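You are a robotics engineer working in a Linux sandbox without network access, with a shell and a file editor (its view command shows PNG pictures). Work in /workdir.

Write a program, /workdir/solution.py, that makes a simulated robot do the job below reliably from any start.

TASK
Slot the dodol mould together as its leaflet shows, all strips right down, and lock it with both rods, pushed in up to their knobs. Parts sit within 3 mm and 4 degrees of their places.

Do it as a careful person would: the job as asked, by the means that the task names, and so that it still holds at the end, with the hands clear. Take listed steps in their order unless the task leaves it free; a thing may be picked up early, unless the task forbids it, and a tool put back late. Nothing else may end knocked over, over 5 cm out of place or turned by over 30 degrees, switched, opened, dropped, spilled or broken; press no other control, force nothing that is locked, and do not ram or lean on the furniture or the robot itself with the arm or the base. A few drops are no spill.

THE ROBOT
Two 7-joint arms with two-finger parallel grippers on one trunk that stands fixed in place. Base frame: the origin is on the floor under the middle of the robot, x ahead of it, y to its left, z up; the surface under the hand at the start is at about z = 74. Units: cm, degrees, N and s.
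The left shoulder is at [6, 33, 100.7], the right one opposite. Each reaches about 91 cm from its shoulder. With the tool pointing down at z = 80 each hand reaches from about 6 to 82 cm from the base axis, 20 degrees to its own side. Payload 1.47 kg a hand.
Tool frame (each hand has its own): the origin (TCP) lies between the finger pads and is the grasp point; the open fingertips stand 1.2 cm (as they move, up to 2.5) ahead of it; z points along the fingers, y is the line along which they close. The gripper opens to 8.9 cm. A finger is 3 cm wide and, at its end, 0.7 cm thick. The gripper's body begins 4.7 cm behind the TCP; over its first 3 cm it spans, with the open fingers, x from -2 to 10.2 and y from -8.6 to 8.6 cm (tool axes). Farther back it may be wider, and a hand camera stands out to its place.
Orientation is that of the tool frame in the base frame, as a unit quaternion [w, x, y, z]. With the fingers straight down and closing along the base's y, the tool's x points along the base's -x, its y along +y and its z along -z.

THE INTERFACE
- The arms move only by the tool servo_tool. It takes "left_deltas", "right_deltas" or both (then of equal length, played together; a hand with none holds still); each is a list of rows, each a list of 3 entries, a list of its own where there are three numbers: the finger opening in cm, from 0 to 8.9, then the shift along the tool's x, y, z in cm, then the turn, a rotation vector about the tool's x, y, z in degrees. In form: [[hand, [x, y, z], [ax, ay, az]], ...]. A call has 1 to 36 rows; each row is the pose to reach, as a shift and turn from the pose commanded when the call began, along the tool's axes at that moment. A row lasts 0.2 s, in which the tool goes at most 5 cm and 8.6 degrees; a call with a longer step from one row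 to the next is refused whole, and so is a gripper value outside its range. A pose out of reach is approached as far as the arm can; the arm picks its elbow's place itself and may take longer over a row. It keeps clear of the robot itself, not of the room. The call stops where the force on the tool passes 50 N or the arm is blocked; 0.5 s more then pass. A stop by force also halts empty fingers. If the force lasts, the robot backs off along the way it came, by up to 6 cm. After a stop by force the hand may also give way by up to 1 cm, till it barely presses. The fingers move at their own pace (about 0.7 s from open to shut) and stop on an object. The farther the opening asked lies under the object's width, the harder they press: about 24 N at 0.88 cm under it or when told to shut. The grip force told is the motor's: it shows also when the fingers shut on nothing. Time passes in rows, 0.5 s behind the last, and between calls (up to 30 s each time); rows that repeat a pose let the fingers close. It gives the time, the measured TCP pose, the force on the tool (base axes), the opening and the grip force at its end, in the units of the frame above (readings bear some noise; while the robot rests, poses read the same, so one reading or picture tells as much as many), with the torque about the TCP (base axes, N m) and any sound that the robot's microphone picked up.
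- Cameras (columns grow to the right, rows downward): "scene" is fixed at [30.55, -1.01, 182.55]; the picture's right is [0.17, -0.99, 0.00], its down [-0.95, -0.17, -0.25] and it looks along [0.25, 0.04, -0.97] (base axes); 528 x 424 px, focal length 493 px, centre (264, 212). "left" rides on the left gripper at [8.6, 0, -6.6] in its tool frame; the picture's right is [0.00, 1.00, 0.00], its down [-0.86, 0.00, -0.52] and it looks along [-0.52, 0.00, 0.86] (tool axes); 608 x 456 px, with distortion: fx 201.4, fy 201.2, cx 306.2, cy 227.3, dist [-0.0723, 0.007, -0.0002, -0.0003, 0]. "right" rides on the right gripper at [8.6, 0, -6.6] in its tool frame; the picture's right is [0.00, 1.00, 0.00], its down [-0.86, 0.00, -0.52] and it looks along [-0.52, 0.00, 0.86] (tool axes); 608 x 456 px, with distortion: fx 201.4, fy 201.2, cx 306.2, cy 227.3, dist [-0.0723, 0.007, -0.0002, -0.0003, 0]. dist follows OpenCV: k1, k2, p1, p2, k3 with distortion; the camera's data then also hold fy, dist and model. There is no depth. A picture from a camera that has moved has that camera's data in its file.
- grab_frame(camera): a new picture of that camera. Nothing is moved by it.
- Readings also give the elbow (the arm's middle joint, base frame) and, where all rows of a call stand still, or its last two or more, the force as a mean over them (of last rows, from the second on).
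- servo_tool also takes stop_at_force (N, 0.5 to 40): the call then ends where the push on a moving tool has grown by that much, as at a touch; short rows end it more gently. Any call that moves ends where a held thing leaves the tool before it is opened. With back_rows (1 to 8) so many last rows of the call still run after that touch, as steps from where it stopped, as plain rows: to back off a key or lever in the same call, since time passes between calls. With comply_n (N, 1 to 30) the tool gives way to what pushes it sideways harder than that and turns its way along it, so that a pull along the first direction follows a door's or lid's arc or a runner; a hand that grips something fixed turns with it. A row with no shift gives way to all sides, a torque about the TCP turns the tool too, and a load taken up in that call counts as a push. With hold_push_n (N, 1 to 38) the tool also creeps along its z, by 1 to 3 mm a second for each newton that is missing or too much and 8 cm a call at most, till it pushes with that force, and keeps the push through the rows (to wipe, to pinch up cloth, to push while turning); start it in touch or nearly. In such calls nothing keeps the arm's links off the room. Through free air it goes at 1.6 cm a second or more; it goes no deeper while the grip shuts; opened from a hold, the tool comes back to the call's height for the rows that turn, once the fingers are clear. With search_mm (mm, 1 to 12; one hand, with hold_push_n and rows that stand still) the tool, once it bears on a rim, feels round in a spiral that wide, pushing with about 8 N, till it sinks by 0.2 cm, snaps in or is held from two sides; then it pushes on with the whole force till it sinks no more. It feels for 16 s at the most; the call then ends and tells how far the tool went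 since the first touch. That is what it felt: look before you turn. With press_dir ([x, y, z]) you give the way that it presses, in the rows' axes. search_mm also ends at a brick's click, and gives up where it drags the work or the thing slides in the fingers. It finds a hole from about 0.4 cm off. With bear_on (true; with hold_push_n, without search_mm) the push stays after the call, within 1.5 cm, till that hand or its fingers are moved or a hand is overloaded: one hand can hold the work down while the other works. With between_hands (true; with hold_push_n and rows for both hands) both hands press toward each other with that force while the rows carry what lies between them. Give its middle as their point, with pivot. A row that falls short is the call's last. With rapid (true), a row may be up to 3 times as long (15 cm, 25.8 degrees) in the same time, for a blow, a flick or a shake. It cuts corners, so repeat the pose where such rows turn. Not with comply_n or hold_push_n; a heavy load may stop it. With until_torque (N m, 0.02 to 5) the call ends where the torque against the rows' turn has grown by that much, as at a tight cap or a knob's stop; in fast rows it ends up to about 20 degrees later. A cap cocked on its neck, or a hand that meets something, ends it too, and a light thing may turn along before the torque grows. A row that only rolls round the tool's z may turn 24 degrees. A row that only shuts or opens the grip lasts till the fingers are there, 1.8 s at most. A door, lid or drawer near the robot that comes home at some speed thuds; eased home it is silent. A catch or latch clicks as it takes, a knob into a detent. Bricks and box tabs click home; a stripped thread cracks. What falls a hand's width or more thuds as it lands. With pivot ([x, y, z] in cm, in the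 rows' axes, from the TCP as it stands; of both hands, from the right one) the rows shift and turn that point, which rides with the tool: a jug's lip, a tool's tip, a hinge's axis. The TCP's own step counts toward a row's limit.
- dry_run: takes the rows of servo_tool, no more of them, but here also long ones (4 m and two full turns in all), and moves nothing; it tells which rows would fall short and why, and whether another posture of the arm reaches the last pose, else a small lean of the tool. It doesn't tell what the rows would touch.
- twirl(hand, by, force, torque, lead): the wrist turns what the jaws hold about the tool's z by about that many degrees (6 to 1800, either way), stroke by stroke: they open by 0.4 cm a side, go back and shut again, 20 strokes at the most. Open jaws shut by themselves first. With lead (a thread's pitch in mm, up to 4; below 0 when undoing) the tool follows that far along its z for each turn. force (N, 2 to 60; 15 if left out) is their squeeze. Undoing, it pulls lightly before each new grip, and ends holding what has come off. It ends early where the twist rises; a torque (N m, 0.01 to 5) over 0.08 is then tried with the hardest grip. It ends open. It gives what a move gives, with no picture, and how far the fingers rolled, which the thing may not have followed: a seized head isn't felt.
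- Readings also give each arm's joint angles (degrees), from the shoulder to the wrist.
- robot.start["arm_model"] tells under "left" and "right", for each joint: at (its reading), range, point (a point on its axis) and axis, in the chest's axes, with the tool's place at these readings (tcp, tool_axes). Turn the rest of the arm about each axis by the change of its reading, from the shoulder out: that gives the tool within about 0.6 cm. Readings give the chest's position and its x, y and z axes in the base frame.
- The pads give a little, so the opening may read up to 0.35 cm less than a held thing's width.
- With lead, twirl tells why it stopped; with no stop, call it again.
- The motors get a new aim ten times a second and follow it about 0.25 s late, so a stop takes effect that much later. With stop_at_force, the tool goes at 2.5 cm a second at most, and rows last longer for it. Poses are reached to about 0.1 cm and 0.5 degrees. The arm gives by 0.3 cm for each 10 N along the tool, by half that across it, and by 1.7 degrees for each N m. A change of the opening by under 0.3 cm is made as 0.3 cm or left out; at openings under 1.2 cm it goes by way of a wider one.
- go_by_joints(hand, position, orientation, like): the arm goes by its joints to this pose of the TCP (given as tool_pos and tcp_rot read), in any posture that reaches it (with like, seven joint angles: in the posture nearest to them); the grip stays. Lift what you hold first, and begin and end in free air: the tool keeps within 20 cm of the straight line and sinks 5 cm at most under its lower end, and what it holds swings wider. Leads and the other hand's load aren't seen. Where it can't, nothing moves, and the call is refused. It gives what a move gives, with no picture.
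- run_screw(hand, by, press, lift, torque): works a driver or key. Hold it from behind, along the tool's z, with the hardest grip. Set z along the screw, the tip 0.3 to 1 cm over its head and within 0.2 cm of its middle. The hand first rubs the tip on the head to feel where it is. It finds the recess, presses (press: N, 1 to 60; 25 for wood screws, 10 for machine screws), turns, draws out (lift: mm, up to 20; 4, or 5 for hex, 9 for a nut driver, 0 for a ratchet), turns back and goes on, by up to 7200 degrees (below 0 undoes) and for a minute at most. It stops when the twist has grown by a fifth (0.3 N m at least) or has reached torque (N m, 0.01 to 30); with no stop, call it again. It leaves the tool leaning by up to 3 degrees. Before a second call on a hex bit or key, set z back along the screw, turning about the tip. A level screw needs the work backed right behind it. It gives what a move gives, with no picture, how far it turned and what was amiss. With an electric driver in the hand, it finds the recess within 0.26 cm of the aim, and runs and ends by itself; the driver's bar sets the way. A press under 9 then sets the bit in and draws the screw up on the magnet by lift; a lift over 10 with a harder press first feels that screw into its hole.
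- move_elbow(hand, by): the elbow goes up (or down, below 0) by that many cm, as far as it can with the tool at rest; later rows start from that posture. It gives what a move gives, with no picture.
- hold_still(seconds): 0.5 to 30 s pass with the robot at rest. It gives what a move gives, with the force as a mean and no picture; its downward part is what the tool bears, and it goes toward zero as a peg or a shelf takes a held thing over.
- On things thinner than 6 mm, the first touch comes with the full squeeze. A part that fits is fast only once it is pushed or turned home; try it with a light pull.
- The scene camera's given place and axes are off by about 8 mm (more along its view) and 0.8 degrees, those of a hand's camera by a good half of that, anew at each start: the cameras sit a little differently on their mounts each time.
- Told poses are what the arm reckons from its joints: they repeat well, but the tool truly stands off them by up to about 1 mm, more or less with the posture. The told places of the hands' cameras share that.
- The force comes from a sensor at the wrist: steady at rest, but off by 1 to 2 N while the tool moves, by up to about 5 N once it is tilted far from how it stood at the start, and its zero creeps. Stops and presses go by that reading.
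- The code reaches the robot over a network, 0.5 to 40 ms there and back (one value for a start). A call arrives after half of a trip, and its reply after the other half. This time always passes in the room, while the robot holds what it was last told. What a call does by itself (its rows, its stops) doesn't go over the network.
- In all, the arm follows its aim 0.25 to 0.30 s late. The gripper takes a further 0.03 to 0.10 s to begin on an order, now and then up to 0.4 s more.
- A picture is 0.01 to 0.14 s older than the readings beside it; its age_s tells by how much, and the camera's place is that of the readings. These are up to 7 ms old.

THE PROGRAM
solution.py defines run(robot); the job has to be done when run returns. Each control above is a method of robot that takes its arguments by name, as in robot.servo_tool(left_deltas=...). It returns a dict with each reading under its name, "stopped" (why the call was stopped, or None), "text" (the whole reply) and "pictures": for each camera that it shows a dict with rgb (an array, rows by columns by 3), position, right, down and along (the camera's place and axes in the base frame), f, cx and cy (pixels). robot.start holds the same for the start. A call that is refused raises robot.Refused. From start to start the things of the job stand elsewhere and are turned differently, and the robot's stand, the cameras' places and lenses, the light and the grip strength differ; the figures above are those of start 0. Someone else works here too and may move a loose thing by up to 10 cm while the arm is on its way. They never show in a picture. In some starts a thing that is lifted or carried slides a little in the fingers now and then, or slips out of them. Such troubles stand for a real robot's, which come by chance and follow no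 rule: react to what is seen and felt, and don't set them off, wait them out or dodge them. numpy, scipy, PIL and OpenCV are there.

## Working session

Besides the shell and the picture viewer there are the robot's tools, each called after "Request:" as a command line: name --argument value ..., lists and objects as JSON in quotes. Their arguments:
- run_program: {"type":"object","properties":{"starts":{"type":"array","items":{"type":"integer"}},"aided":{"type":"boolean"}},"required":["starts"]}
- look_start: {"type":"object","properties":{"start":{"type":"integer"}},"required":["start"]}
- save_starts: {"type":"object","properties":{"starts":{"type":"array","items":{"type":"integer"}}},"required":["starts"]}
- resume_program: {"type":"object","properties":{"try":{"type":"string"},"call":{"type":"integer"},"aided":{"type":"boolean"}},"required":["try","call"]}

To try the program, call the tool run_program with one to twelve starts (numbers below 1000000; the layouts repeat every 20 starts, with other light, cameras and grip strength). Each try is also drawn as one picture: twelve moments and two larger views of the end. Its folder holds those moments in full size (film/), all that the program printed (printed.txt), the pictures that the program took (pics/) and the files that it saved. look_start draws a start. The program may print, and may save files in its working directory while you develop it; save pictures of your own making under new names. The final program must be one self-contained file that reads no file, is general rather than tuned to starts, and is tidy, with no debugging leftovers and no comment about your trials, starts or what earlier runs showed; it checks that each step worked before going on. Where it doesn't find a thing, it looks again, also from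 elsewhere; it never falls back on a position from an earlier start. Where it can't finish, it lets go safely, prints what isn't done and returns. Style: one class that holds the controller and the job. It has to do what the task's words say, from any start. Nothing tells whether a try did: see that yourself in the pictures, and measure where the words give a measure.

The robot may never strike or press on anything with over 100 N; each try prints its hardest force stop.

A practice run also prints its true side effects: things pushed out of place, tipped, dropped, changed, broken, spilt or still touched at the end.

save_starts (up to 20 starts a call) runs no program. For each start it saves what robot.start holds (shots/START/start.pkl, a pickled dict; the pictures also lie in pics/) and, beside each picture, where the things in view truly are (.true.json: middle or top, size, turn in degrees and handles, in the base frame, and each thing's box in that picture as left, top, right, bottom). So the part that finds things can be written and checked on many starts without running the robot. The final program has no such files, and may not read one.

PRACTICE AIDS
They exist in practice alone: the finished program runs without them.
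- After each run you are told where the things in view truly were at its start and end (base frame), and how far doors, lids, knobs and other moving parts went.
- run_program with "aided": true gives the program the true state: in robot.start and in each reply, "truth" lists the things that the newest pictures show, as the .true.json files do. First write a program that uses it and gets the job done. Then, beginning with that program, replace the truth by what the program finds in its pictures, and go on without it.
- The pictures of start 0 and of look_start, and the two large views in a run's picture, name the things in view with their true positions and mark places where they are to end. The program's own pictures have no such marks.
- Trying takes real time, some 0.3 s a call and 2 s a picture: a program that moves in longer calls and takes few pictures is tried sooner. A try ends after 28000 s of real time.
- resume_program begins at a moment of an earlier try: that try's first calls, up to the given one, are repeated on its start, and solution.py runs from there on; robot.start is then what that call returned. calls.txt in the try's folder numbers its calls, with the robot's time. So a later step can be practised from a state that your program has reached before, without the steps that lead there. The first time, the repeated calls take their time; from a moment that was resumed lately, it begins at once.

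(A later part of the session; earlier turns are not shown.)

Request:
run_program --starts '[0,13,17,11]' --aided true

```text
start 0: the program ran to its end; ended at 45 s after 34 calls; force stops 0; side effects: none; picture: runs/006_start0/film.png
truly, at the start (base frame, cm): mould base middle [55.4, 7.8, 77.5], turned -96.0 degrees; long divider middle [54.1, 48.4, 76.9], turned -2.0 degrees; long mould wall middle [54.9, 53.0, 74.5], turned 1.0 degrees; long mould wall middle [53.8, 39.4, 76.9], turned -2.0 degrees; long divider middle [53.7, 35.4, 76.9], turned -2.0 degrees; short divider middle [53.6, -13.1, 76.9], turned 6.0 degrees; short mould wall middle [54.1, -17.7, 76.9], turned 6.0 degrees; short divider middle [54.6, -22.2, 76.9], turned 6.0 degrees; short mould wall middle [55.1, -26.8, 76.9], turned 6.0 degrees; short divider middle [55.7, -31.4, 76.9], turned 6.0 degrees; locking rod middle [53.6, 31.1, 75.6], turned 178.0 degrees; locking rod middle [53.5, 27.4, 75.6], turned 178.0 degrees; mould rod board middle [53.8, 37.9, 75.1], turned -92.0 degrees; mould strip board middle [54.6, -22.2, 75.1], turned -84.0 degrees
truly, at the end (base frame, cm): mould base middle [55.4, 7.8, 77.5], turned -96.0 degrees; long divider middle [54.1, 48.4, 76.9], turned -2.0 degrees; long mould wall middle [54.9, 53.0, 74.5], turned 1.0 degrees; long mould wall middle [53.8, 39.4, 76.9], turned -2.0 degrees; long divider middle [53.7, 35.4, 76.9], turned -2.0 degrees; short divider middle [53.6, -13.1, 76.9], turned 6.0 degrees; short mould wall middle [54.1, -17.7, 76.9], turned 6.0 degrees; short divider middle [54.6, -22.2, 76.9], turned 6.0 degrees; short mould wall middle [55.1, -26.8, 76.9], turned 6.0 degrees; short divider middle [55.7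, -31.4, 76.9], turned 6.0 degrees; locking rod middle [53.6, 31.1, 75.6], turned 178.0 degrees; locking rod middle [53.5, 27.4, 75.6], turned 178.0 degrees; mould rod board middle [53.8, 37.9, 75.1], turned -92.0 degrees; stirrer pan middle [73.0, -51.5, 77.6], turned -90.0 degrees; mould strip board middle [54.6, -22.2, 75.1], turned -84.0 degrees; blue syrup pan middle [74.0, 68.0, 77.7], turned 0.0 degrees
.5, 7.4, 146.0, -4.2, 44.4, 20.5] None
right [ 36.  -34.2 102. ] spare 34.5 roll 3 err [-0.08  0.   -0.11  0.2   0.1   0.36] [6.8, -45.4, -7.3, 147.8, -5.6, 67.3, 3.3] None
left [48.9  1.7 89.6] spare 18.8 roll 88 err [ 0.01 -0.01  0.02  0.11 -0.05 -0.24] [-4.2, 24.1, 53.9, 109.8, -44.8, 64.0, 113.8] None
left [48.9 11.1 91. ] spare 26.2 roll 0 err [ 0.07 -0.08 -0.04  0.23  0.33  0.17] [-63.2, 13.0, 92.0, 129.7, -20.2, 42.0, 14.5] None
left [41.3 15.  85.4] spare 47.8 roll 0 err [-0.01  0.05 -0.12 -0.28 -0.32 -0.  ] [-90.4, 41.6, 100.9, 160.4, -129.8, 26.2, 94.8] None
left [56.5 16.6 89.6] spare 18.8 roll -88 err [-0.06 -0.04  0.05 -0.12 -0.08  0.2 ] [6.1, 46.7, 3.6, 63.3, -161.7, -70.5, 85.1] None
left [ 36.   49.8 102. ] spare 31.2 roll -33 err [-0.26  0.05 -0.03 -0.22 -0.02 -0.13] [-8.1, -4.7, -24.2, 111.8, -176.1, -64.2, 146.4] None
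right [47.7 12.3 89.6] spare 10.8 roll -86 err [ 0.29  0.01  0.09 -0.13 -0.04  0.4 ] [28.6, 34.9, 33.1, 87.5, -41.8, 67.7, 105.9] None
right [49.8  3.1 91. ] spare 18.0 roll 0 err [ 0.1  -0.06 -0.01 -0.05  0.34 -0.12] [-9.9, 24.5, 55.1, 109.6, -27.6, 48.2, 18.4] None
right [43.2 -2.3 85.4] spare 39.3 roll 0 err [-0.11  0.05 -0.05  0.06 -0.13 -0.16] [53.4, 8.8, -15.4, 157.4, -5.2, -30.9, 5.0] None
right [58.4 -0.6 89.6] spare 10.8 roll 86 err [ 0.01  0.02 -0.01  0.35 -0.    0.52] [-23.7, 58.2, 73.6, 87.7, -38.9, 66.6, -59.2] None
left [44.1 27.8 91.4] spare 43.6 roll 11 err [-0.14  0.03 -0.06 -0.22 -0.09 -0.06] [-39.4, -13.9, 42.8, 136.0, -163.3, -25.2, 171.8] None
right [ 44.1 -12.2  91.4] spare 37.3 roll -39 err [ 0.02  0.12  0.12  0.25  0.49 -0.05] [-105.5, 19.8, 137.5, 148.8, -60.7, 32.5, 79.6] None
left [49.  39.8 93.6] spare 30.2 roll -10 err [ 0.02 -0.02  0.02  0.11 -0.29  0.01] [-133.8, -33.6, 100.2, 107.3, -135.2, -61.9, 131.0] None
right [ 49.  -24.2  93.6] spare 29.9 roll -13 err [-0.03 -0.07  0.04  0.09 -0.18  0.24] [-99.6, 26.2, 116.4, 136.0, -35.8, 49.9, 39.2] None
left [44.1 50.8 91.4] spare 38.9 roll -35 err [ 0.08 -0.01 -0.04  0.19  0.27  0.17] [-143.0, -5.6, 97.7, 129.8, -132.0, -36.1, 99.3] None
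right [ 44.1 -35.2  91.4] spare 44.0 roll 5 err [ 0.06  0.05 -0.09  0.01  0.13 -0.47] [-133.8, 47.4, 122.8, 160.3, -69.1, 34.8, 43.0] None
left [49.  60.8 93.6] spare 22.4 roll -36 err [ 0.04 -0.01  0.16 -0.1  -0.07 -0.13] [-175.4, -58.1, 96.8, 84.9, -110.7, -84.5, 101.8] None
right [ 49.  -45.2  93.6] spare 29.0 roll 18 err [ 0.   -0.01 -0.02  0.23 -0.07  0.02] [-115.5, 41.2, 107.0, 133.0, -46.4, 56.6, 17.3] None

start 13: the program ran to its end; ended at 45 s after 34 calls; force stops 0; side effects: none; picture: runs/006_start13/film.png
truly, at the start (base frame, cm): mould base middle [70.4, -2.0, 77.5], turned -84.0 degrees; long divider middle [64.6, 39.2, 76.9], turned -2.0 degrees; long mould wall middle [64.4, 34.7, 76.9], turned -2.0 degrees; long mould wall middle [64.3, 30.2, 76.9], turned -2.0 degrees; long divider middle [64.2, 26.2, 76.9], turned -2.0 degrees; short divider middle [68.6, -24.0, 76.9], turned -2.0 degrees; short mould wall middle [55.3, -30.5, 74.9], turned -87.0 degrees; short divider middle [68.3, -33.2, 76.9], turned -2.0 degrees; short mould wall middle [68.2, -37.8, 76.9], turned -2.0 degrees; short divider middle [68.1, -42.4, 76.9], turned -2.0 degrees; locking rod middle [64.1, 21.9, 75.6], turned 178.0 degrees; locking rod middle [64.0, 18.2, 75.6], turned 178.0 degrees; mould strip board middle [68.3, -33.2, 75.1], turned -92.0 degrees; mould rod board middle [64.3, 28.7, 75.1], turned -92.0 degrees
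truly, at the end (base frame, cm): mould base middle [70.4, -2.0, 77.5], turned -84.0 degrees; long divider middle [64.6, 39.2, 76.9], turned -2.0 degrees; long mould wall middle [64.4, 34.7, 76.9], turned -2.0 degrees; long mould wall middle [64.3, 30.2, 76.9], turned -2.0 degrees; long divider middle [64.2, 26.2, 76.9], turned -2.0 degrees; short divider middle [68.6, -24.0, 76.9], turned -2.0 degrees; short mould wall middle [55.3, -30.5, 74.9], turned -87.0 degrees; short divider middle [68.3, -33.2, 76.9], turned -2.0 degrees; short mould wall middle [68.2, -37.8, 76.9], turned -2.0 degrees; short divider middle [68.1, -42.4, 76.9], turned -2.0 degrees; locking rod middle [64.1, 21.9, 75.6], turned 178.0 degrees; locking rod middle [64.0, 18.2, 75.6], turned 178.0 degrees; mould strip board middle [68.3, -33.2, 75.1], turned -92.0 degrees; mould rod board middle [64.3, 28.7, 75.1], turned -92.0 degrees; stirrer pan middle [88.0, -61.5, 77.6], turned -90.0 degrees; blue syrup pan middle [89.0, 58.0, 77.7], turned 0.0 degrees
3 -0.07  0.01 -0.25] [-11.3, -35.2, 27.3, 145.5, 13.9, 45.5, 6.4] None
right [ 36. -44. 102.] spare 33.1 roll 23 err [-0.16 -0.01  0.04  0.22 -0.13  0.13] [-20.8, -39.7, -1.7, 144.9, 3.2, 65.7, -23.0] None
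left [62.9 -7.3 89.6] spare 3.0 roll 84 err [-0.03  0.01 -0.01 -0.01  0.19 -0.03] [28.2, 52.6, 26.6, 56.1, -42.2, 77.2, 97.3] None
left [64.   1.5 91. ] spare 9.1 roll 0 err [ 0.   -0.05 -0.02 -0.09 -0.04  0.18] [-4.6, 41.5, 46.3, 82.9, -34.2, 59.2, 18.5] None
left [56.5  5.6 85.4] spare 30.2 roll 0 err [ 0.01  0.08 -0.06  0.11  0.15 -0.4 ] [49.4, 21.8, -27.0, 137.5, -24.2, -25.0, 26.4] None
left [70.8  7.2 89.6] spare 3.0 roll -84 err [ 0.06 -0.07  0.07 -0.27  0.02  0.24] [-13.5, 68.6, 69.9, 55.0, -43.1, 78.0, -64.3] None
left [ 36.  40. 102.] spare 33.9 roll -15 err [-0.17  0.07  0.07  0.12  0.44 -0.1 ] [-137.1, 60.5, 141.1, 144.5, -37.0, 80.0, 22.0] None
right [64.   4.2 89.6] spare 3.8 roll -84 err [ 0.18 -0.09  0.07 -0.17  0.19  0.31] [20.6, 52.7, 35.4, 59.0, -48.9, 78.8, 100.6] None
right [63.8 -5.2 91. ] spare 10.9 roll 0 err [-0.    0.06  0.02  0.19  0.04 -0.15] [-17.1, 44.3, 59.1, 87.9, -43.6, 61.4, 24.2] None
right [56.1 -8.9 85.4] spare 32.0 roll 0 err [ 0.   -0.01 -0.03  0.03 -0.13 -0.04] [-30.1, 25.3, 50.6, 125.2, -129.6, 10.6, 110.8] None
right [ 71.3 -10.8  89.6] spare 3.8 roll 84 err [ 0.09  0.02  0.01 -0.11  0.13  0.01] [-20.1, 68.5, 72.9, 60.1, -45.3, 77.0, -62.2] None
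left [59.1 18.  91.4] spare 27.2 roll 20 err [-0.06 -0.02  0.07  0.06 -0.34 -0.22] [-106.4, -9.4, 123.0, 132.3, -5.8, 14.4, 24.4] None
right [ 59.1 -22.   91.4] spare 28.4 roll -15 err [-0.06  0.07  0.04 -0.36  0.13  0.02] [-62.0, 14.3, 73.9, 131.0, -53.6, 22.5, 54.2] None
left [64.  30.  93.6] spare 16.8 roll 3 err [ 0.06  0.02  0.03 -0.33  0.06 -0.15] [-135.3, -20.0, 133.9, 107.1, 19.2, 47.8, -9.7] None
right [ 64.  -34.   93.6] spare 16.9 roll 1 err [ 0.12 -0.03 -0.08  0.14 -0.07 -0.22] [-60.6, 34.4, 71.3, 105.0, -40.8, 56.2, 25.0] None
left [59.1 41.  91.4] spare 29.0 roll -11 err [ 0.05 -0.11 -0.12  0.16  0.02  0.28] [-136.0, -3.9, 128.4, 135.2, 26.9, 13.9, -31.5] None
right [ 59.1 -45.   91.4] spare 28.1 roll 16 err [-0.06  0.05 -0.01  0.22  0.02  0.06] [-95.8, 28.8, 81.0, 130.7, -50.6, 21.9, 20.6] None
left [64.  51.  93.6] spare 14.1 roll -19 err [0.02 0.02 0.   0.   0.05 0.  ] [-158.2, -27.4, 132.1, 98.6, 30.4, 54.2, -37.1] None
right [ 64.  -55.   93.6] spare 12.7 roll 23 err [ 0.05  0.01 -0.03  0.01 -0.07 -0.11] [-72.9, 42.4, 67.6, 93.5, -41.5, 60.6, 2.8] None

start 17: the program ran to its end; ended at 46 s after 34 calls; force stops 0; side effects: none; picture: runs/006_start17/film.png
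truly, at the start (base frame, cm): mould base middle [68.7, 8.1, 77.5], turned -85.0 degrees; long divider middle [69.0, 47.9, 76.9], turned 0.0 degrees; long mould wall middle [69.0, 43.4, 76.9], turned 0.0 degrees; long mould wall middle [69.0, 38.9, 76.9], turned 0.0 degrees; long divider middle [69.0, 34.9, 76.9], turned 0.0 degrees; short divider middle [67.6, -13.2, 76.9], turned 1.0 degrees; short mould wall middle [67.7, -17.8, 76.9], turned 1.0 degrees; short divider middle [67.7, -22.4, 76.9], turned 1.0 degrees; short mould wall middle [67.8, -27.0, 76.9], turned 1.0 degrees; short divider middle [67.8, -31.6, 76.9], turned 1.0 degrees; locking rod middle [69.1, 30.6, 75.6], turned -180.0 degrees; locking rod middle [69.1, 26.9, 75.6], turned -180.0 degrees; mould strip board middle [67.7, -22.4, 75.1], turned -89.0 degrees
truly, at the end (base frame, cm): mould base middle [68.7, 8.1, 77.5], turned -85.0 degrees; long divider middle [69.0, 47.9, 76.9], turned 0.0 degrees; long mould wall middle [69.0, 43.4, 76.9], turned 0.0 degrees; long mould wall middle [69.0, 38.9, 76.9], turned 0.0 degrees; long divider middle [69.0, 34.9, 76.9], turned 0.0 degrees; short divider middle [67.6, -13.2, 76.9], turned 1.0 degrees; short mould wall middle [67.7, -17.8, 76.9], turned 1.0 degrees; short divider middle [67.7, -22.4, 76.9], turned 1.0 degrees; short mould wall middle [67.8, -27.0, 76.9], turned 1.0 degrees; short divider middle [67.8, -31.6, 76.9], turned 1.0 degrees; locking rod middle [69.1, 30.6, 75.6], turned -180.0 degrees; locking rod middle [69.1, 26.9, 75.6], turned -180.0 degrees; mould strip board middle [67.7, -22.4, 75.1], turned -89.0 degrees; mould rod board middle [69.0, 37.4, 75.1], turned -90.0 degrees; stirrer pan middle [88.0, -51.5, 77.6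], turned -90.0 degrees; blue syrup pan middle [89.0, 68.0, 77.7], turned 0.0 degrees
 0.23  0.26  0.04] [29.1, -31.7, -9.0, 145.8, -17.0, 45.7, 30.4] None
right [ 36.  -33.9 102. ] spare 34.5 roll 2 err [ 0.    0.   -0.12 -0.09 -0.02 -0.24] [24.5, -47.9, -19.6, 147.1, -17.3, 69.9, 14.4] None
left [62.8  1.5 89.6] spare 7.6 roll 85 err [ 0.02  0.01  0.06  0.3  -0.32 -0.26] [15.7, 41.1, 29.1, 76.4, -41.0, 70.8, 102.5] None
left [61.9 10.8 91. ] spare 14.7 roll 0 err [ 0.01 -0.05 -0.1  -0.07  0.06  0.1 ] [-21.3, 30.5, 50.9, 100.7, -30.2, 52.0, 18.9] None
left [54.  14.  85.4] spare 36.0 roll 0 err [-0.04 -0.    0.03 -0.05  0.13  0.16] [37.2, 13.6, -18.0, 150.6, -9.2, -29.2, 9.4] None
left [69.  17.  89.6] spare 7.6 roll -85 err [-0.02  0.01 -0.06 -0.1  -0.21 -0.11] [-34.4, 62.8, 73.1, 76.7, -42.0, 71.0, -59.7] None
left [ 36.   50.1 102. ] spare 31.0 roll -34 err [-0.05 -0.1   0.28 -0.23  0.44 -0.02] [-146.4, 56.6, 132.5, 138.4, -38.6, 77.5, 4.4] None
right [59.3 11.5 89.6] spare 3.4 roll -84 err [ 0.09  0.    0.05 -0.18 -0.29  0.27] [45.6, 49.0, 0.5, 58.7, -21.1, 71.1, 89.6] None
right [62.6  4.1 91. ] spare 7.5 roll 0 err [ 0.03  0.09  0.   -0.04  0.17 -0.02] [18.9, 37.7, 20.2, 78.3, -15.0, 56.2, 8.0] None
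right [55.4 -0.6 85.4] spare 28.5 roll 0 err [ 0.04 -0.02 -0.06  0.15 -0.06 -0.15] [50.9, 23.5, -24.6, 133.4, -27.6, -23.1, 28.7] None
right [68.1 -1.9 89.6] spare 3.4 roll 84 err [ 0.02  0.02  0.06 -0.09  0.    0.37] [-10.0, 66.7, 68.1, 58.3, -40.8, 75.8, -63.6] None
left [57.4 28.1 91.4] spare 31.1 roll 7 err [-0.11  0.02  0.05 -0.11 -0.34 -0.03] [-100.1, 4.0, 103.9, 139.8, -24.3, 12.5, 25.2] None
right [ 57.4 -11.9  91.4] spare 26.3 roll -28 err [ 0.09  0.1   0.02  0.2  -0.09 -0.3 ] [-28.8, 11.0, 53.1, 126.9, -49.0, 25.7, 62.3] None
left [62.3 40.1 93.6] spare 18.1 roll -8 err [0.   0.05 0.01 0.1  0.05 0.13] [-132.9, -22.6, 119.2, 109.7, 28.6, 49.9, -26.8] None
right [ 62.3 -23.9  93.6] spare 17.8 roll -10 err [-0.05  0.05  0.04 -0.04  0.17  0.34] [-42.7, 21.9, 58.3, 109.3, -28.1, 49.6, 28.7] None
left [57.4 51.1 91.4] spare 27.6 roll -25 err [-0.02 -0.06 -0.07  0.25 -0.2  -0.05] [-141.1, -8.9, 120.7, 130.1, 46.4, 22.9, -57.9] None
right [ 57.4 -34.9  91.4] spare 31.4 roll 3 err [ 0.03 -0.03 -0.08  0.14  0.02 -0.08] [-69.7, -4.3, 69.3, 140.7, 19.5, 11.5, -17.6] None
left [62.3 61.1 93.6] spare 11.7 roll -29 err [ 0.04  0.    0.05 -0.37  0.06  0.19] [-167.1, -36.1, 125.8, 90.5, 41.0, 61.8, -51.7] None
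right [ 62.3 -44.9  93.6] spare 17.2 roll 13 err [ 0.11  0.03  0.01  0.01 -0.18 -0.11] [-61.3, 22.2, 54.3, 107.5, -21.0, 49.0, 1.3] None

start 11: the program ran to its end; ended at 43 s after 39 calls; force stops 0; side effects: none; picture: runs/006_start11/film.png
truly, at the start (base frame, cm): mould base middle [49.2, 8.8, 77.5], turned -86.0 degrees; long divider middle [44.2, 48.7, 76.9], turned 0.0 degrees; long mould wall middle [46.4, 52.1, 75.7], turned 3.0 degrees; long mould wall middle [44.3, 39.7, 76.9], turned 0.0 degrees; long divider middle [44.3, 35.7, 76.9], turned 0.0 degrees; short divider middle [44.9, -13.5, 76.9], turned 11.0 degrees; short mould wall middle [45.8, -18.0, 76.9], turned 11.0 degrees; short divider middle [46.7, -22.5, 76.9], turned 11.0 degrees; short mould wall middle [33.9, -25.6, 74.5], turned -78.0 degrees; short divider middle [48.5, -31.5, 76.9], turned 11.0 degrees; locking rod middle [44.4, 31.4, 75.6], turned -180.0 degrees; locking rod middle [44.4, 27.7, 75.6], turned -180.0 degrees; mould rod board middle [44.3, 38.2, 75.1], turned -89.0 degrees; mould strip board middle [46.7, -22.5, 75.1], turned -79.0 degrees; mould leaflet middle [82.2, 7.8, 87.3], turned -74.0 degrees
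truly, at the end (base frame, cm): mould base middle [49.2, 8.8, 77.5], turned -86.0 degrees; long divider middle [44.2, 48.7, 76.9], turned 0.0 degrees; long mould wall middle [46.4, 52.1, 75.7], turned 3.0 degrees; long mould wall middle [44.3, 39.7, 76.9], turned 0.0 degrees; long divider middle [44.3, 35.7, 76.9], turned 0.0 degrees; short divider middle [44.9, -13.5, 76.9], turned 11.0 degrees; short mould wall middle [45.8, -18.0, 76.9], turned 11.0 degrees; short divider middle [46.7, -22.5, 76.9], turned 11.0 degrees; short mould wall middle [33.9, -25.6, 74.5], turned -78.0 degrees; short divider middle [48.5, -31.5, 76.9], turned 11.0 degrees; locking rod middle [44.4, 31.4, 75.6], turned -180.0 degrees; locking rod middle [44.4, 27.7, 75.6], turned -180.0 degrees; mould strip board middle [46.7, -22.5, 75.1], turned -79.0 degrees; mould rod board middle [44.3, 38.2, 75.1], turned -89.0 degrees; mould leaflet middle [82.2, 7.8, 87.3], turned -74.0 degrees
2 102. ] spare 34.5 roll 0 err [-0.11  0.02  0.02  0.12 -0.02 -0.1 ] [9.2, -45.2, -7.4, 147.8, -6.2, 67.4, 5.3] None
left [42.5  3.  89.6] spare 24.1 roll 90 err [-0.01 -0.06  0.08  0.43 -0.04  0.16] [25.6, 6.0, 22.2, 124.0, -28.0, 53.8, 105.8] None
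left [42.8 12.4 91. ] spare 31.7 roll 0 err [-0.03  0.03 -0.04 -0.16  0.24 -0.19] [24.7, -11.6, 4.5, 142.3, 1.7, 39.1, -1.0] None
left [35.4 16.6 85.4] spare 53.6 roll 0 err [ 0.   -0.05  0.04  0.03 -0.06  0.09] [67.7, -38.7, -61.7, 169.9, -134.8, 18.0, 101.0] None
left [50.6 17.6 89.6] spare 24.1 roll -90 err [-0.01  0.03 -0.   -0.24 -0.21  0.26] [168.7, -36.0, -150.8, 85.5, -176.5, -61.0, 91.7] None
left [ 36.   50.8 102. ] spare 30.8 roll -35 err [  9.81  28.16  12.07 -34.96   5.14 139.34] [174.3, -36.6, -161.3, 80.5, -176.5, -76.3, 45.8] None
right [41.2 12.7 89.6] spare 14.5 roll -87 err [ 0.19 -0.16  0.08  0.08 -0.04  0.14] [27.9, 28.3, 37.6, 98.5, -41.5, 64.5, 108.6] None
right [43.9  3.7 91. ] spare 21.8 roll 0 err [-0.05  0.02 -0.09 -0.26  0.06  0.28] [-12.7, 14.7, 59.5, 119.8, -18.9, 43.8, 13.7] None
right [37.8 -2.2 85.4] spare 43.2 roll 0 err [ 0.02  0.02  0.    0.36 -0.23 -0.16] [56.9, 3.6, -14.2, 164.9, -3.6, -33.2, 2.5] None
right [52.8  0.7 89.6] spare 14.5 roll 87 err [-0.12 -0.25  0.02 -0.09 -0.03  0.  ] [33.7, 71.0, -41.4, 24.9, -121.4, -92.0, 83.9] None
left [37.9 28.8 91.4] spare 49.1 roll 12 err [  8.45   5.92   4.42 -61.14  -1.01 134.76] [174.1, -36.9, -161.3, 80.4, -176.5, -77.3, 40.9] None
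right [ 37.9 -11.2  91.4] spare 40.8 roll -48 err [ 11.15 -10.93   8.5   45.83  -6.34 -96.45] [42.6, 57.1, -41.4, 55.8, -124.5, -81.3, 78.0] None
left [42.8 40.8 93.6] spare 35.3 roll -14 err [  3.78  17.66   2.47 -41.08   7.73 149.28] [173.9, -36.6, -161.4, 80.9, -176.5, -77.9, 33.8] None
right [ 42.8 -23.2  93.6] spare 34.9 roll -17 err [  7.45 -21.42   5.33  27.15   6.   -95.97] [46.6, 50.7, -43.6, 68.1, -125.7, -75.9, 79.5] None
left [37.9 51.8 91.4] spare 42.8 roll -44 err [  7.86  28.1    3.9  -65.76   4.53 144.8 ] [173.7, -36.3, -161.9, 81.6, -176.4, -78.3, 28.2] None
right [ 37.9 -34.2  91.4] spare 49.5 roll 4 err [ 10.   -30.26   7.37  39.89  -7.02 -83.96] [49.1, 44.3, -45.2, 80.5, -125.7, -70.8, 79.7] None
left [42.8 61.8 93.6] spare 26.2 roll -42 err [  2.85  37.79   2.18 -43.84  11.27 160.34] [173.5, -35.3, -162.2, 83.1, -176.4, -78.4, 21.1] None
right [ 42.8 -44.2  93.6] spare 34.5 roll 19 err [  6.12 -37.35   4.67  24.11   6.74 -83.09] [50.9, 39.4, -47.8, 88.9, -126.8, -67.3, 81.1] None
```

```bash
cd /workdir; ls runs; cat runs/*start13/printed.txt | cut -c1-190
```

```text
002_start5
003_start5
004_start7
005_start7
006_start0
006_start11
006_start13
006_start17
left [ 44.  22. 101.] spare 33.6 roll 21 err [ 0.02 -0.    0.01  0.13 -0.1  -0.09] [5.2, -31.9, 12.7, 145.8, 0.3, 44.5, 17.2] None
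right [ 44. -22. 101.] spare 33.6 roll -21 err [ 0.05 -0.    0.03 -0.07  0.01 -0.25] [-11.3, -35.2, 27.3, 145.5, 13.9, 45.5, 6.4] None
right [ 36. -44. 102.] spare 33.1 roll 23 err [-0.16 -0.01  0.04  0.22 -0.13  0.13] [-20.8, -39.7, -1.7, 144.9, 3.2, 65.7, -23.0] None
left [62.9 -7.3 89.6] spare 3.0 roll 84 err [-0.03  0.01 -0.01 -0.01  0.19 -0.03] [28.2, 52.6, 26.6, 56.1, -42.2, 77.2, 97.3] None
left [64.   1.5 91. ] spare 9.1 roll 0 err [ 0.   -0.05 -0.02 -0.09 -0.04  0.18] [-4.6, 41.5, 46.3, 82.9, -34.2, 59.2, 18.5] None
left [56.5  5.6 85.4] spare 30.2 roll 0 err [ 0.01  0.08 -0.06  0.11  0.15 -0.4 ] [49.4, 21.8, -27.0, 137.5, -24.2, -25.0, 26.4] None
left [70.8  7.2 89.6] spare 3.0 roll -84 err [ 0.06 -0.07  0.07 -0.27  0.02  0.24] [-13.5, 68.6, 69.9, 55.0, -43.1, 78.0, -64.3] None
left [ 36.  40. 102.] spare 33.9 roll -15 err [-0.17  0.07  0.07  0.12  0.44 -0.1 ] [-137.1, 60.5, 141.1, 144.5, -37.0, 80.0, 22.0] None
right [64.   4.2 89.6] spare 3.8 roll -84 err [ 0.18 -0.09  0.07 -0.17  0.19  0.31] [20.6, 52.7, 35.4, 59.0, -48.9, 78.8, 100.6] None
right [63.8 -5.2 91. ] spare 10.9 roll 0 err [-0.    0.06  0.02  0.19  0.04 -0.15] [-17.1, 44.3, 59.1, 87.9, -43.6, 61.4, 24.2] None
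right [56.1 -8.9 85.4] spare 32.0 roll 0 err [ 0.   -0.01 -0.03  0.03 -0.13 -0.04] [-30.1, 25.3, 50.6, 125.2, -129.6, 10.6, 110.8] None
right [ 71.3 -10.8  89.6] spare 3.8 roll 84 err [ 0.09  0.02  0.01 -0.11  0.13  0.01] [-20.1, 68.5, 72.9, 60.1, -45.3, 77.0, -62.2] None
left [59.1 18.  91.4] spare 27.2 roll 20 err [-0.06 -0.02  0.07  0.06 -0.34 -0.22] [-106.4, -9.4, 123.0, 132.3, -5.8, 14.4, 24.4] None
right [ 59.1 -22.   91.4] spare 28.4 roll -15 err [-0.06  0.07  0.04 -0.36  0.13  0.02] [-62.0, 14.3, 73.9, 131.0, -53.6, 22.5, 54.2] None
left [64.  30.  93.6] spare 16.8 roll 3 err [ 0.06  0.02  0.03 -0.33  0.06 -0.15] [-135.3, -20.0, 133.9, 107.1, 19.2, 47.8, -9.7] None
right [ 64.  -34.   93.6] spare 16.9 roll 1 err [ 0.12 -0.03 -0.08  0.14 -0.07 -0.22] [-60.6, 34.4, 71.3, 105.0, -40.8, 56.2, 25.0] None
left [59.1 41.  91.4] spare 29.0 roll -11 err [ 0.05 -0.11 -0.12  0.16  0.02  0.28] [-136.0, -3.9, 128.4, 135.2, 26.9, 13.9, -31.5] None
right [ 59.1 -45.   91.4] spare 28.1 roll 16 err [-0.06  0.05 -0.01  0.22  0.02  0.06] [-95.8, 28.8, 81.0, 130.7, -50.6, 21.9, 20.6] None
left [64.  51.  93.6] spare 14.1 roll -19 err [0.02 0.02 0.   0.   0.05 0.  ] [-158.2, -27.4, 132.1, 98.6, 30.4, 54.2, -37.1] None
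right [ 64.  -55.   93.6] spare 12.7 roll 23 err [ 0.05  0.01 -0.03  0.01 -0.07 -0.11] [-72.9, 42.4, 67.6, 93.5, -41.5, 60.6, 2.8] None
```

```bash
cd /workdir && ls -la && cat src/a_head.py
```

```text
total 88
drwxr-xr-x  8 agent agent  4096 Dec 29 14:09 .
drwxr-xr-x 22 root  root   4096 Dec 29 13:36 ..
-rw-r--r--  1 agent agent  2715 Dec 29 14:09 body.py
-rw-r--r--  1 agent agent 10163 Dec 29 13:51 geofit.py
-rw-r--r--  1 agent agent   750 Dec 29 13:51 gf2.py
-rw-r--r--  1 agent agent  1867 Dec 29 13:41 lib0.py
drwxr-xr-x  2 agent agent  4096 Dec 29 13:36 pics
-rw-r--r--  1 agent agent   302 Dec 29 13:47 pk.py
-rw-r--r--  1 agent agent   892 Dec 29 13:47 rect.py
drwxr-xr-x 10 agent agent  4096 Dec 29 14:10 runs
drwxr-xr-x 22 agent agent  4096 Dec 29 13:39 shots
-rw-r--r--  1 agent agent   731 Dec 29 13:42 show.py
-rw-r--r--  1 agent agent 14870 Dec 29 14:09 solution.py
drwxr-xr-x  2 agent agent  4096 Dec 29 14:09 src
drwxr-xr-x  3 agent agent  4096 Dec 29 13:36 start0
drwxr-xr-x  2 agent agent  4096 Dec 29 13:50 tmp
"""Slot the dodol mould together in the leaflet's order and lock it with both rods.

Lengths are in cm, angles in degrees, and poses are 4 x 4 matrices in the robot's base frame.
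Things are found by their colour and then measured by fitting their edges in the hand cameras'
pictures. One hand carries a part while the other watches it from the side.
"""
from itertools import product
from types import SimpleNamespace as Record

import cv2
import numpy as np
from scipy.ndimage import grey_dilation
from scipy.spatial.transform import Rotation

# The robot.
HANDS = ("left", "right")
OTHER = {"left": "right", "right": "left"}
SIDE = {"left": 1, "right": -1}
SHOULDER = {"left": np.array([6, 33, 100.7]), "right": np.array([6, -33, 100.7])}
ARM_SPAN, WRIST_OFFSET, WRIST_TO_TCP = 64.9, 7.6, 24.7
CAMERA_MOUNT = np.array([8.6, 0, -6.6])
WIDE_OPEN, FINGERTIP, FINGER_HALF_WIDTH = 8.9, 2.5, 1.5
TABLE = 74.0

# The mould, in the base's own frame: x across, y toward the capped posts, z up from the table.
FLOOR, COMB_TOP, POST_TOP = 1.8, 3.6, 6.9
POST_INNER, POST_OUTER, HOLE_HEIGHT = 11.92, 13.2, 5.75
LONG_WALL_AT, LONG_DIVIDER_AT, SHORT_WALL_AT, SHORT_DIVIDER_AT = 7.02, 2.255, 9.27, 4.51
WALL, DIVIDER, STRIP_HEIGHT, LONG, SHORT = 1.0, 0.5, 3.4, 23.1, 17.4
SLOT_PLAY, NOTCH_DEPTH, CHAMFER = 0.07, 1.74, 0.15
ROD, ROD_RADIUS, KNOB, KNOB_RADIUS = 28.1, 0.4, 2.2, 0.73


class Setback(Exception):
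    """A step did not work out."""


# ---------------------------------------------------------------- poses

def shift(x=0.0, y=0.0, z=0.0):
    pose = np.eye(4)
    pose[:3, 3] = x, y, z
    return pose


def twist(step):
    """The pose made of a shift and a rotation vector."""
    pose = shift(*step[:3])
    pose[:3, :3] = Rotation.from_rotvec(step[3:], degrees=True).as_matrix()
    return pose


def untwist(pose):
    return np.r_[pose[:3, 3], Rotation.from_matrix(pose[:3, :3]).as_rotvec(degrees=True)]


def turn(x=0.0, y=0.0, z=0.0):
    return twist(np.array([0, 0, 0, x, y, z], float))


def inv(pose):
    return np.linalg.inv(pose)


def carry(pose, points):
    return np.asarray(points) @ pose[:3, :3].T + pose[:3, 3]


def unit(vectors):
    return vectors / np.maximum(np.linalg.norm(vectors, axis=-1, keepdims=True), 1e-9)


def bearing(vector):
    return np.degrees(np.arctan2(vector[1], vector[0]))


def wrap(angle):
    return (angle + 180) % 360 - 180


def pointing(heading, lean):
    """A hand that points down, its camera toward `heading`, its wrist leaning back from there."""
    return turn(z=heading) @ turn(y=-lean) @ turn(x=180)


def split_heading(tool):
    """A hand's heading, and the tilt that is left of its orientation without it."""
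    w, _, _, z = np.roll(Rotation.from_matrix((tool @ turn(x=180))[:3, :3]).as_quat(), 1)
    heading = wrap(2 * np.degrees(np.arctan2(z, w)))
    return heading, untwist(turn(z=-heading) @ tool @ turn(x=180))[3:]


def spare_reach(hand, tool):
    """How much farther the arm could stretch with its hand in this pose."""
    wrist = carry(tool, [0, 0, -WRIST_TO_TCP]) - SHOULDER[hand]
    along = wrist @ tool[:3, 2]
    across = np.linalg.norm(wrist - along * tool[:3, 2])
    return ARM_SPAN - np.hypot(along, across - WRIST_OFFSET)


def wrist_roll(hand, tool):
    """About how far the last joint is from the middle of its range in this pose."""
    wrist = carry(tool, [0, 0, -WRIST_TO_TCP])
    return wrap(split_heading(tool)[0] - bearing(wrist - SHOULDER[hand]))


# ---------------------------------------------------------------- shapes

def span(*ranges):
    """A box, as its lowest and its highest corner."""
    return np.sort(np.array(ranges, float), axis=1).T


def corners(boxes):
    return np.array([corner for box in boxes for corner in product(*box.T)])


def extruded(profile, ends, axis=1):
    """The edges of a profile that is drawn out along x or y."""
    def point(across, height, end):
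        return (end, across, height) if axis == 0 else (across, end, height)
    edges = []
    for here, there in zip(profile, profile[1:] + profile[:1]):
        edges += [(point(*here, end), point(*there, end)) for end in ends]
        edges.append([point(*here, end) for end in ends])
    return edges


def box_edges(box):
    (x0, y0, z0), (x1, y1, z1) = box
    return extruded([(x0, z0), (x1, z0), (x1, z1), (x0, z1)], (y0, y1))


def comb(length, slots, bottom, floor, top, thickness):
    """The outline and the teeth of a bar with chamfered slots, given as (place, width)."""
    outline, teeth, start = [(-length / 2, bottom), (-length / 2, top)], [], -length / 2
    for place, width in sorted(slots):
        low, high = place - (width + SLOT_PLAY) / 2, place + (width + SLOT_PLAY) / 2
        outline += [(low - CHAMFER, top), (low, top - CHAMFER), (low, floor),
                    (high, floor), (high, top - CHAMFER), (high + CHAMFER, top)]
        teeth.append(span((start, low), thickness, (bottom, top)))
        start = high
    teeth.append(span((start, length / 2), thickness, (bottom, top)))
    return outline + [(length / 2, top), (length / 2, bottom)], teeth


def make_shape(name, edges, boxes, colour=None, **more):
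    """A thing's solid boxes, with points spread along its edges."""
    points, tangents = [], []
    for start, end in np.array(edges, float).reshape(-1, 2, 3):
        length = np.linalg.norm(end - start)
        if length > 0.25:
            count = int(1.6 * np.sqrt(length) + 0.5)
            points += [start + (end - start) * (k + 0.5) / count for k in range(count)]
            tangents += [(end - start) / length] * count
    return Record(name=name, points=np.array(points), tangents=np.array(tangents),
                  boxes=np.array(boxes), colour=colour, **more)


LONG_SLOTS = [(side * place, width) for side in (-1, 1)
              for place, width in ((LONG_WALL_AT, WALL), (LONG_DIVIDER_AT, DIVIDER))]
SHORT_SLOTS = [(0, DIVIDER)] + [(side * place, width) for side in (-1, 1) for place, width
                                in ((SHORT_WALL_AT, WALL), (SHORT_DIVIDER_AT, DIVIDER))]


def strip_shape(name, length, width):
    """x runs along a strip and z is up: long ones are notched on top, short ones below."""
    half, faces = STRIP_HEIGHT / 2, (-width / 2, width / 2)
    slots, up = (SHORT_SLOTS, 1) if length == LONG else (LONG_SLOTS, -1)
    outline, teeth = comb(length, slots, -half, half - NOTCH_DEPTH, half, faces)
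    spine = span((-length / 2, length / 2), faces, (-up * half, up * (half - NOTCH_DEPTH)))
    return make_shape(name, extruded([(x, up * z) for x, z in outline], faces), teeth + [spine],
                      "brown" if width == WALL else "white", length=length, width=width)


def base_shape():
    boxes = [span((-9.47, 9.47), (-14, 14), (0.35, FLOOR))]
    edges = box_edges(boxes[0])
    for end in (-1, 1):
        depth = (end * 10.51, end * 11.6)
        outline, teeth = comb(18.02, LONG_SLOTS, FLOOR, FLOOR, COMB_TOP, depth)
        bar = [(11.6, FLOOR), (13.42, FLOOR), (13.42, 3.81), (11.9, 3.81), (11.6, COMB_TOP)]
        edges += extruded(outline, depth) + extruded([(end * y, z) for y, z in bar], (-9, 9), 0)
        boxes += teeth + [span((-9, 9), (end * 11.6, end * 13.42), (FLOOR, COMB_TOP)),
                          span((-9, 9), (end * 11.9, end * 13.42), (FLOOR, 3.81))]
        for x in (-LONG_WALL_AT, LONG_WALL_AT):
            outer = 13.5 if end > 0 else -POST_OUTER
            boxes.append(span((x - 1.09, x + 1.09), (end * POST_INNER, outer), (3.81, POST_TOP)))
            edges += box_edges(boxes[-1])
            rim = [(x + 0.51 * np.cos(a), HOLE_HEIGHT + 0.51 * np.sin(a))
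                   for a in np.linspace(0, 2 * np.pi, 12)]
            for y in [POST_INNER] if end > 0 else [-POST_INNER, outer]:
                edges += [((a[0], y, a[1]), (b[0], y, b[1])) for a, b in zip(rim, rim[1:])]
    return make_shape("base", edges, boxes)


def board_shape(name, depth, bar_at):
    boxes = [span((-depth / 2, depth / 2), (-12.5, 12.5), (0, 0.62))]
    boxes += [span((x - 0.5, x + 0.5), (-12, 12), (0.62, 2.2)) for x in (-bar_at, bar_at)]
    return make_shape(name, [edge for box in boxes for edge in box_edges(box)], boxes,
                      depth=depth, bar_at=bar_at)


def rod_shape():
    """x runs from the knob to the tip. A rod's outline depends on the view: see rod_outline."""
    boxes = [span((-ROD / 2, KNOB - ROD / 2), *[(-KNOB_RADIUS, KNOB_RADIUS)] * 2),
             span((KNOB - ROD / 2, ROD / 2), *[(-ROD_RADIUS, ROD_RADIUS)] * 2)]
    return make_shape("rod", [], boxes, "yellow", length=ROD, width=2 * ROD_RADIUS)


def rod_outline(eye):
    """Points and tangents of a rod's outline as it is seen from `eye`, in the rod's frame."""
    axis, toward = np.array([1.0, 0, 0]), unit(eye * [0, 1, 1])
    beside, distance = np.cross(axis, toward), np.hypot(*eye[1:])
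    points, tangents = [], []
    for first, last, count, radius in ((KNOB + 0.8, ROD - 0.8, 30, ROD_RADIUS),
                                       (0.5, KNOB - 0.4, 5, KNOB_RADIUS)):
        near = min(radius / distance, 1.0)
        for x, side in product(np.linspace(first, last, count) - ROD / 2, (-1, 1)):
            points.append(x * axis + radius * (near * toward + side * np.sqrt(1 - near ** 2) * beside))
            tangents.append(axis)
    for x, outward in ((0.05 - ROD / 2, -1), (KNOB - 0.05 - ROD / 2, 1)):
        facing = (eye[0] - x) * outward > 0
        for angle in np.radians([-55, -40, -25, -10, 10, 25, 40, 55]):
            if not (facing and outward > 0):
                radial = np.cos(angle) * toward * (-1 if facing else 1) + np.sin(angle) * beside
                points.append(x * axis + (KNOB_RADIUS - 0.1) * radial)
                tangents.append(np.cross(axis, radial))
    return np.array(points), np.array(tangents)


def hand_boxes(gap):
    """The gripper with its camera, in the tool's frame. The finger's tips come first."""
    tip = np.interp(gap, [3.4, 5, 7, WIDE_OPEN], [FINGERTIP, 2.3, 1.9, 1.22])
    wide = (-FINGER_HALF_WIDTH, FINGER_HALF_WIDTH)
    boxes = [span(wide, (side * gap / 2, side * (gap / 2 + thick)), (tip - near, tip - far))
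             for thick, near, far in ((0.68, 0, 0.9), (1.25, 0.9, 3.9), (1.8, 3.9, 4.8),
                                      (3.2, 4.8, 5.6), (4.9, 5.6, 9)) for side in (-1, 1)]
    return np.array(boxes + [span((-2.8, 2.8), (-5.2, 5.2), (-4.1, -7)),
                             span((-6.5, 4), (-5.2, 5.2), (-7, -20)),
                             span((6.9, 10.3), (-1.7, 1.7), (-4.7, -10))])


def clearance(pose_a, boxes_a, pose_b, boxes_b):
    """For each box of the first set, the least gap to the second; below zero they overlap."""
    axes_a, axes_b = pose_a[:3, :3].T, pose_b[:3, :3].T
    crossed = np.cross(axes_a[:, None], axes_b[None]).reshape(9, 3)
    axes = np.vstack([axes_a, axes_b, unit(crossed[np.linalg.norm(crossed, axis=1) > 0.02])]).T
    middle_a, middle_b = (carry(pose, boxes.mean(1)) @ axes
                          for pose, boxes in ((pose_a, boxes_a), (pose_b, boxes_b)))
    half_a = (boxes_a[:, 1] - boxes_a[:, 0]) / 2 @ np.abs(axes_a @ axes)
    half_b = (boxes_b[:, 1] - boxes_b[:, 0]) / 2 @ np.abs(axes_b @ axes)
    return (np.abs(middle_a[:, None] - middle_b) - half_a[:, None] - half_b).max(2).min(1)


def hidden(eye, points, pose, boxes, margin):
    """Which points lie behind the boxes, grown by a margin, as they are seen from `eye`."""
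    local = inv(pose)
    points = carry(local, points).astype(np.float32)[:, None]
    ray = carry(local, eye).astype(np.float32) - points
    ray[np.abs(ray) < 1e-6] = 1e-6
    low, high = (boxes[:, 0] - margin - points) / ray, (boxes[:, 1] + margin - points) / ray
    enters, leaves = np.minimum(low, high).max(2), np.maximum(low, high).min(2)
    return ((enters < leaves) & (leaves > 0) & (enters < 1)).any(1)


BASE, LOCKING_ROD = base_shape(), rod_shape()
LONG_WALL, LONG_DIVIDER = strip_shape("long wall", LONG, WALL), strip_shape("long divider", LONG, DIVIDER)
SHORT_WALL, SHORT_DIVIDER = strip_shape("short wall", SHORT, WALL), strip_shape("short divider", SHORT, DIVIDER)
BOARDS = board_shape("rod board", 30, 7.0), board_shape("strip board", 22, 4.5)
```

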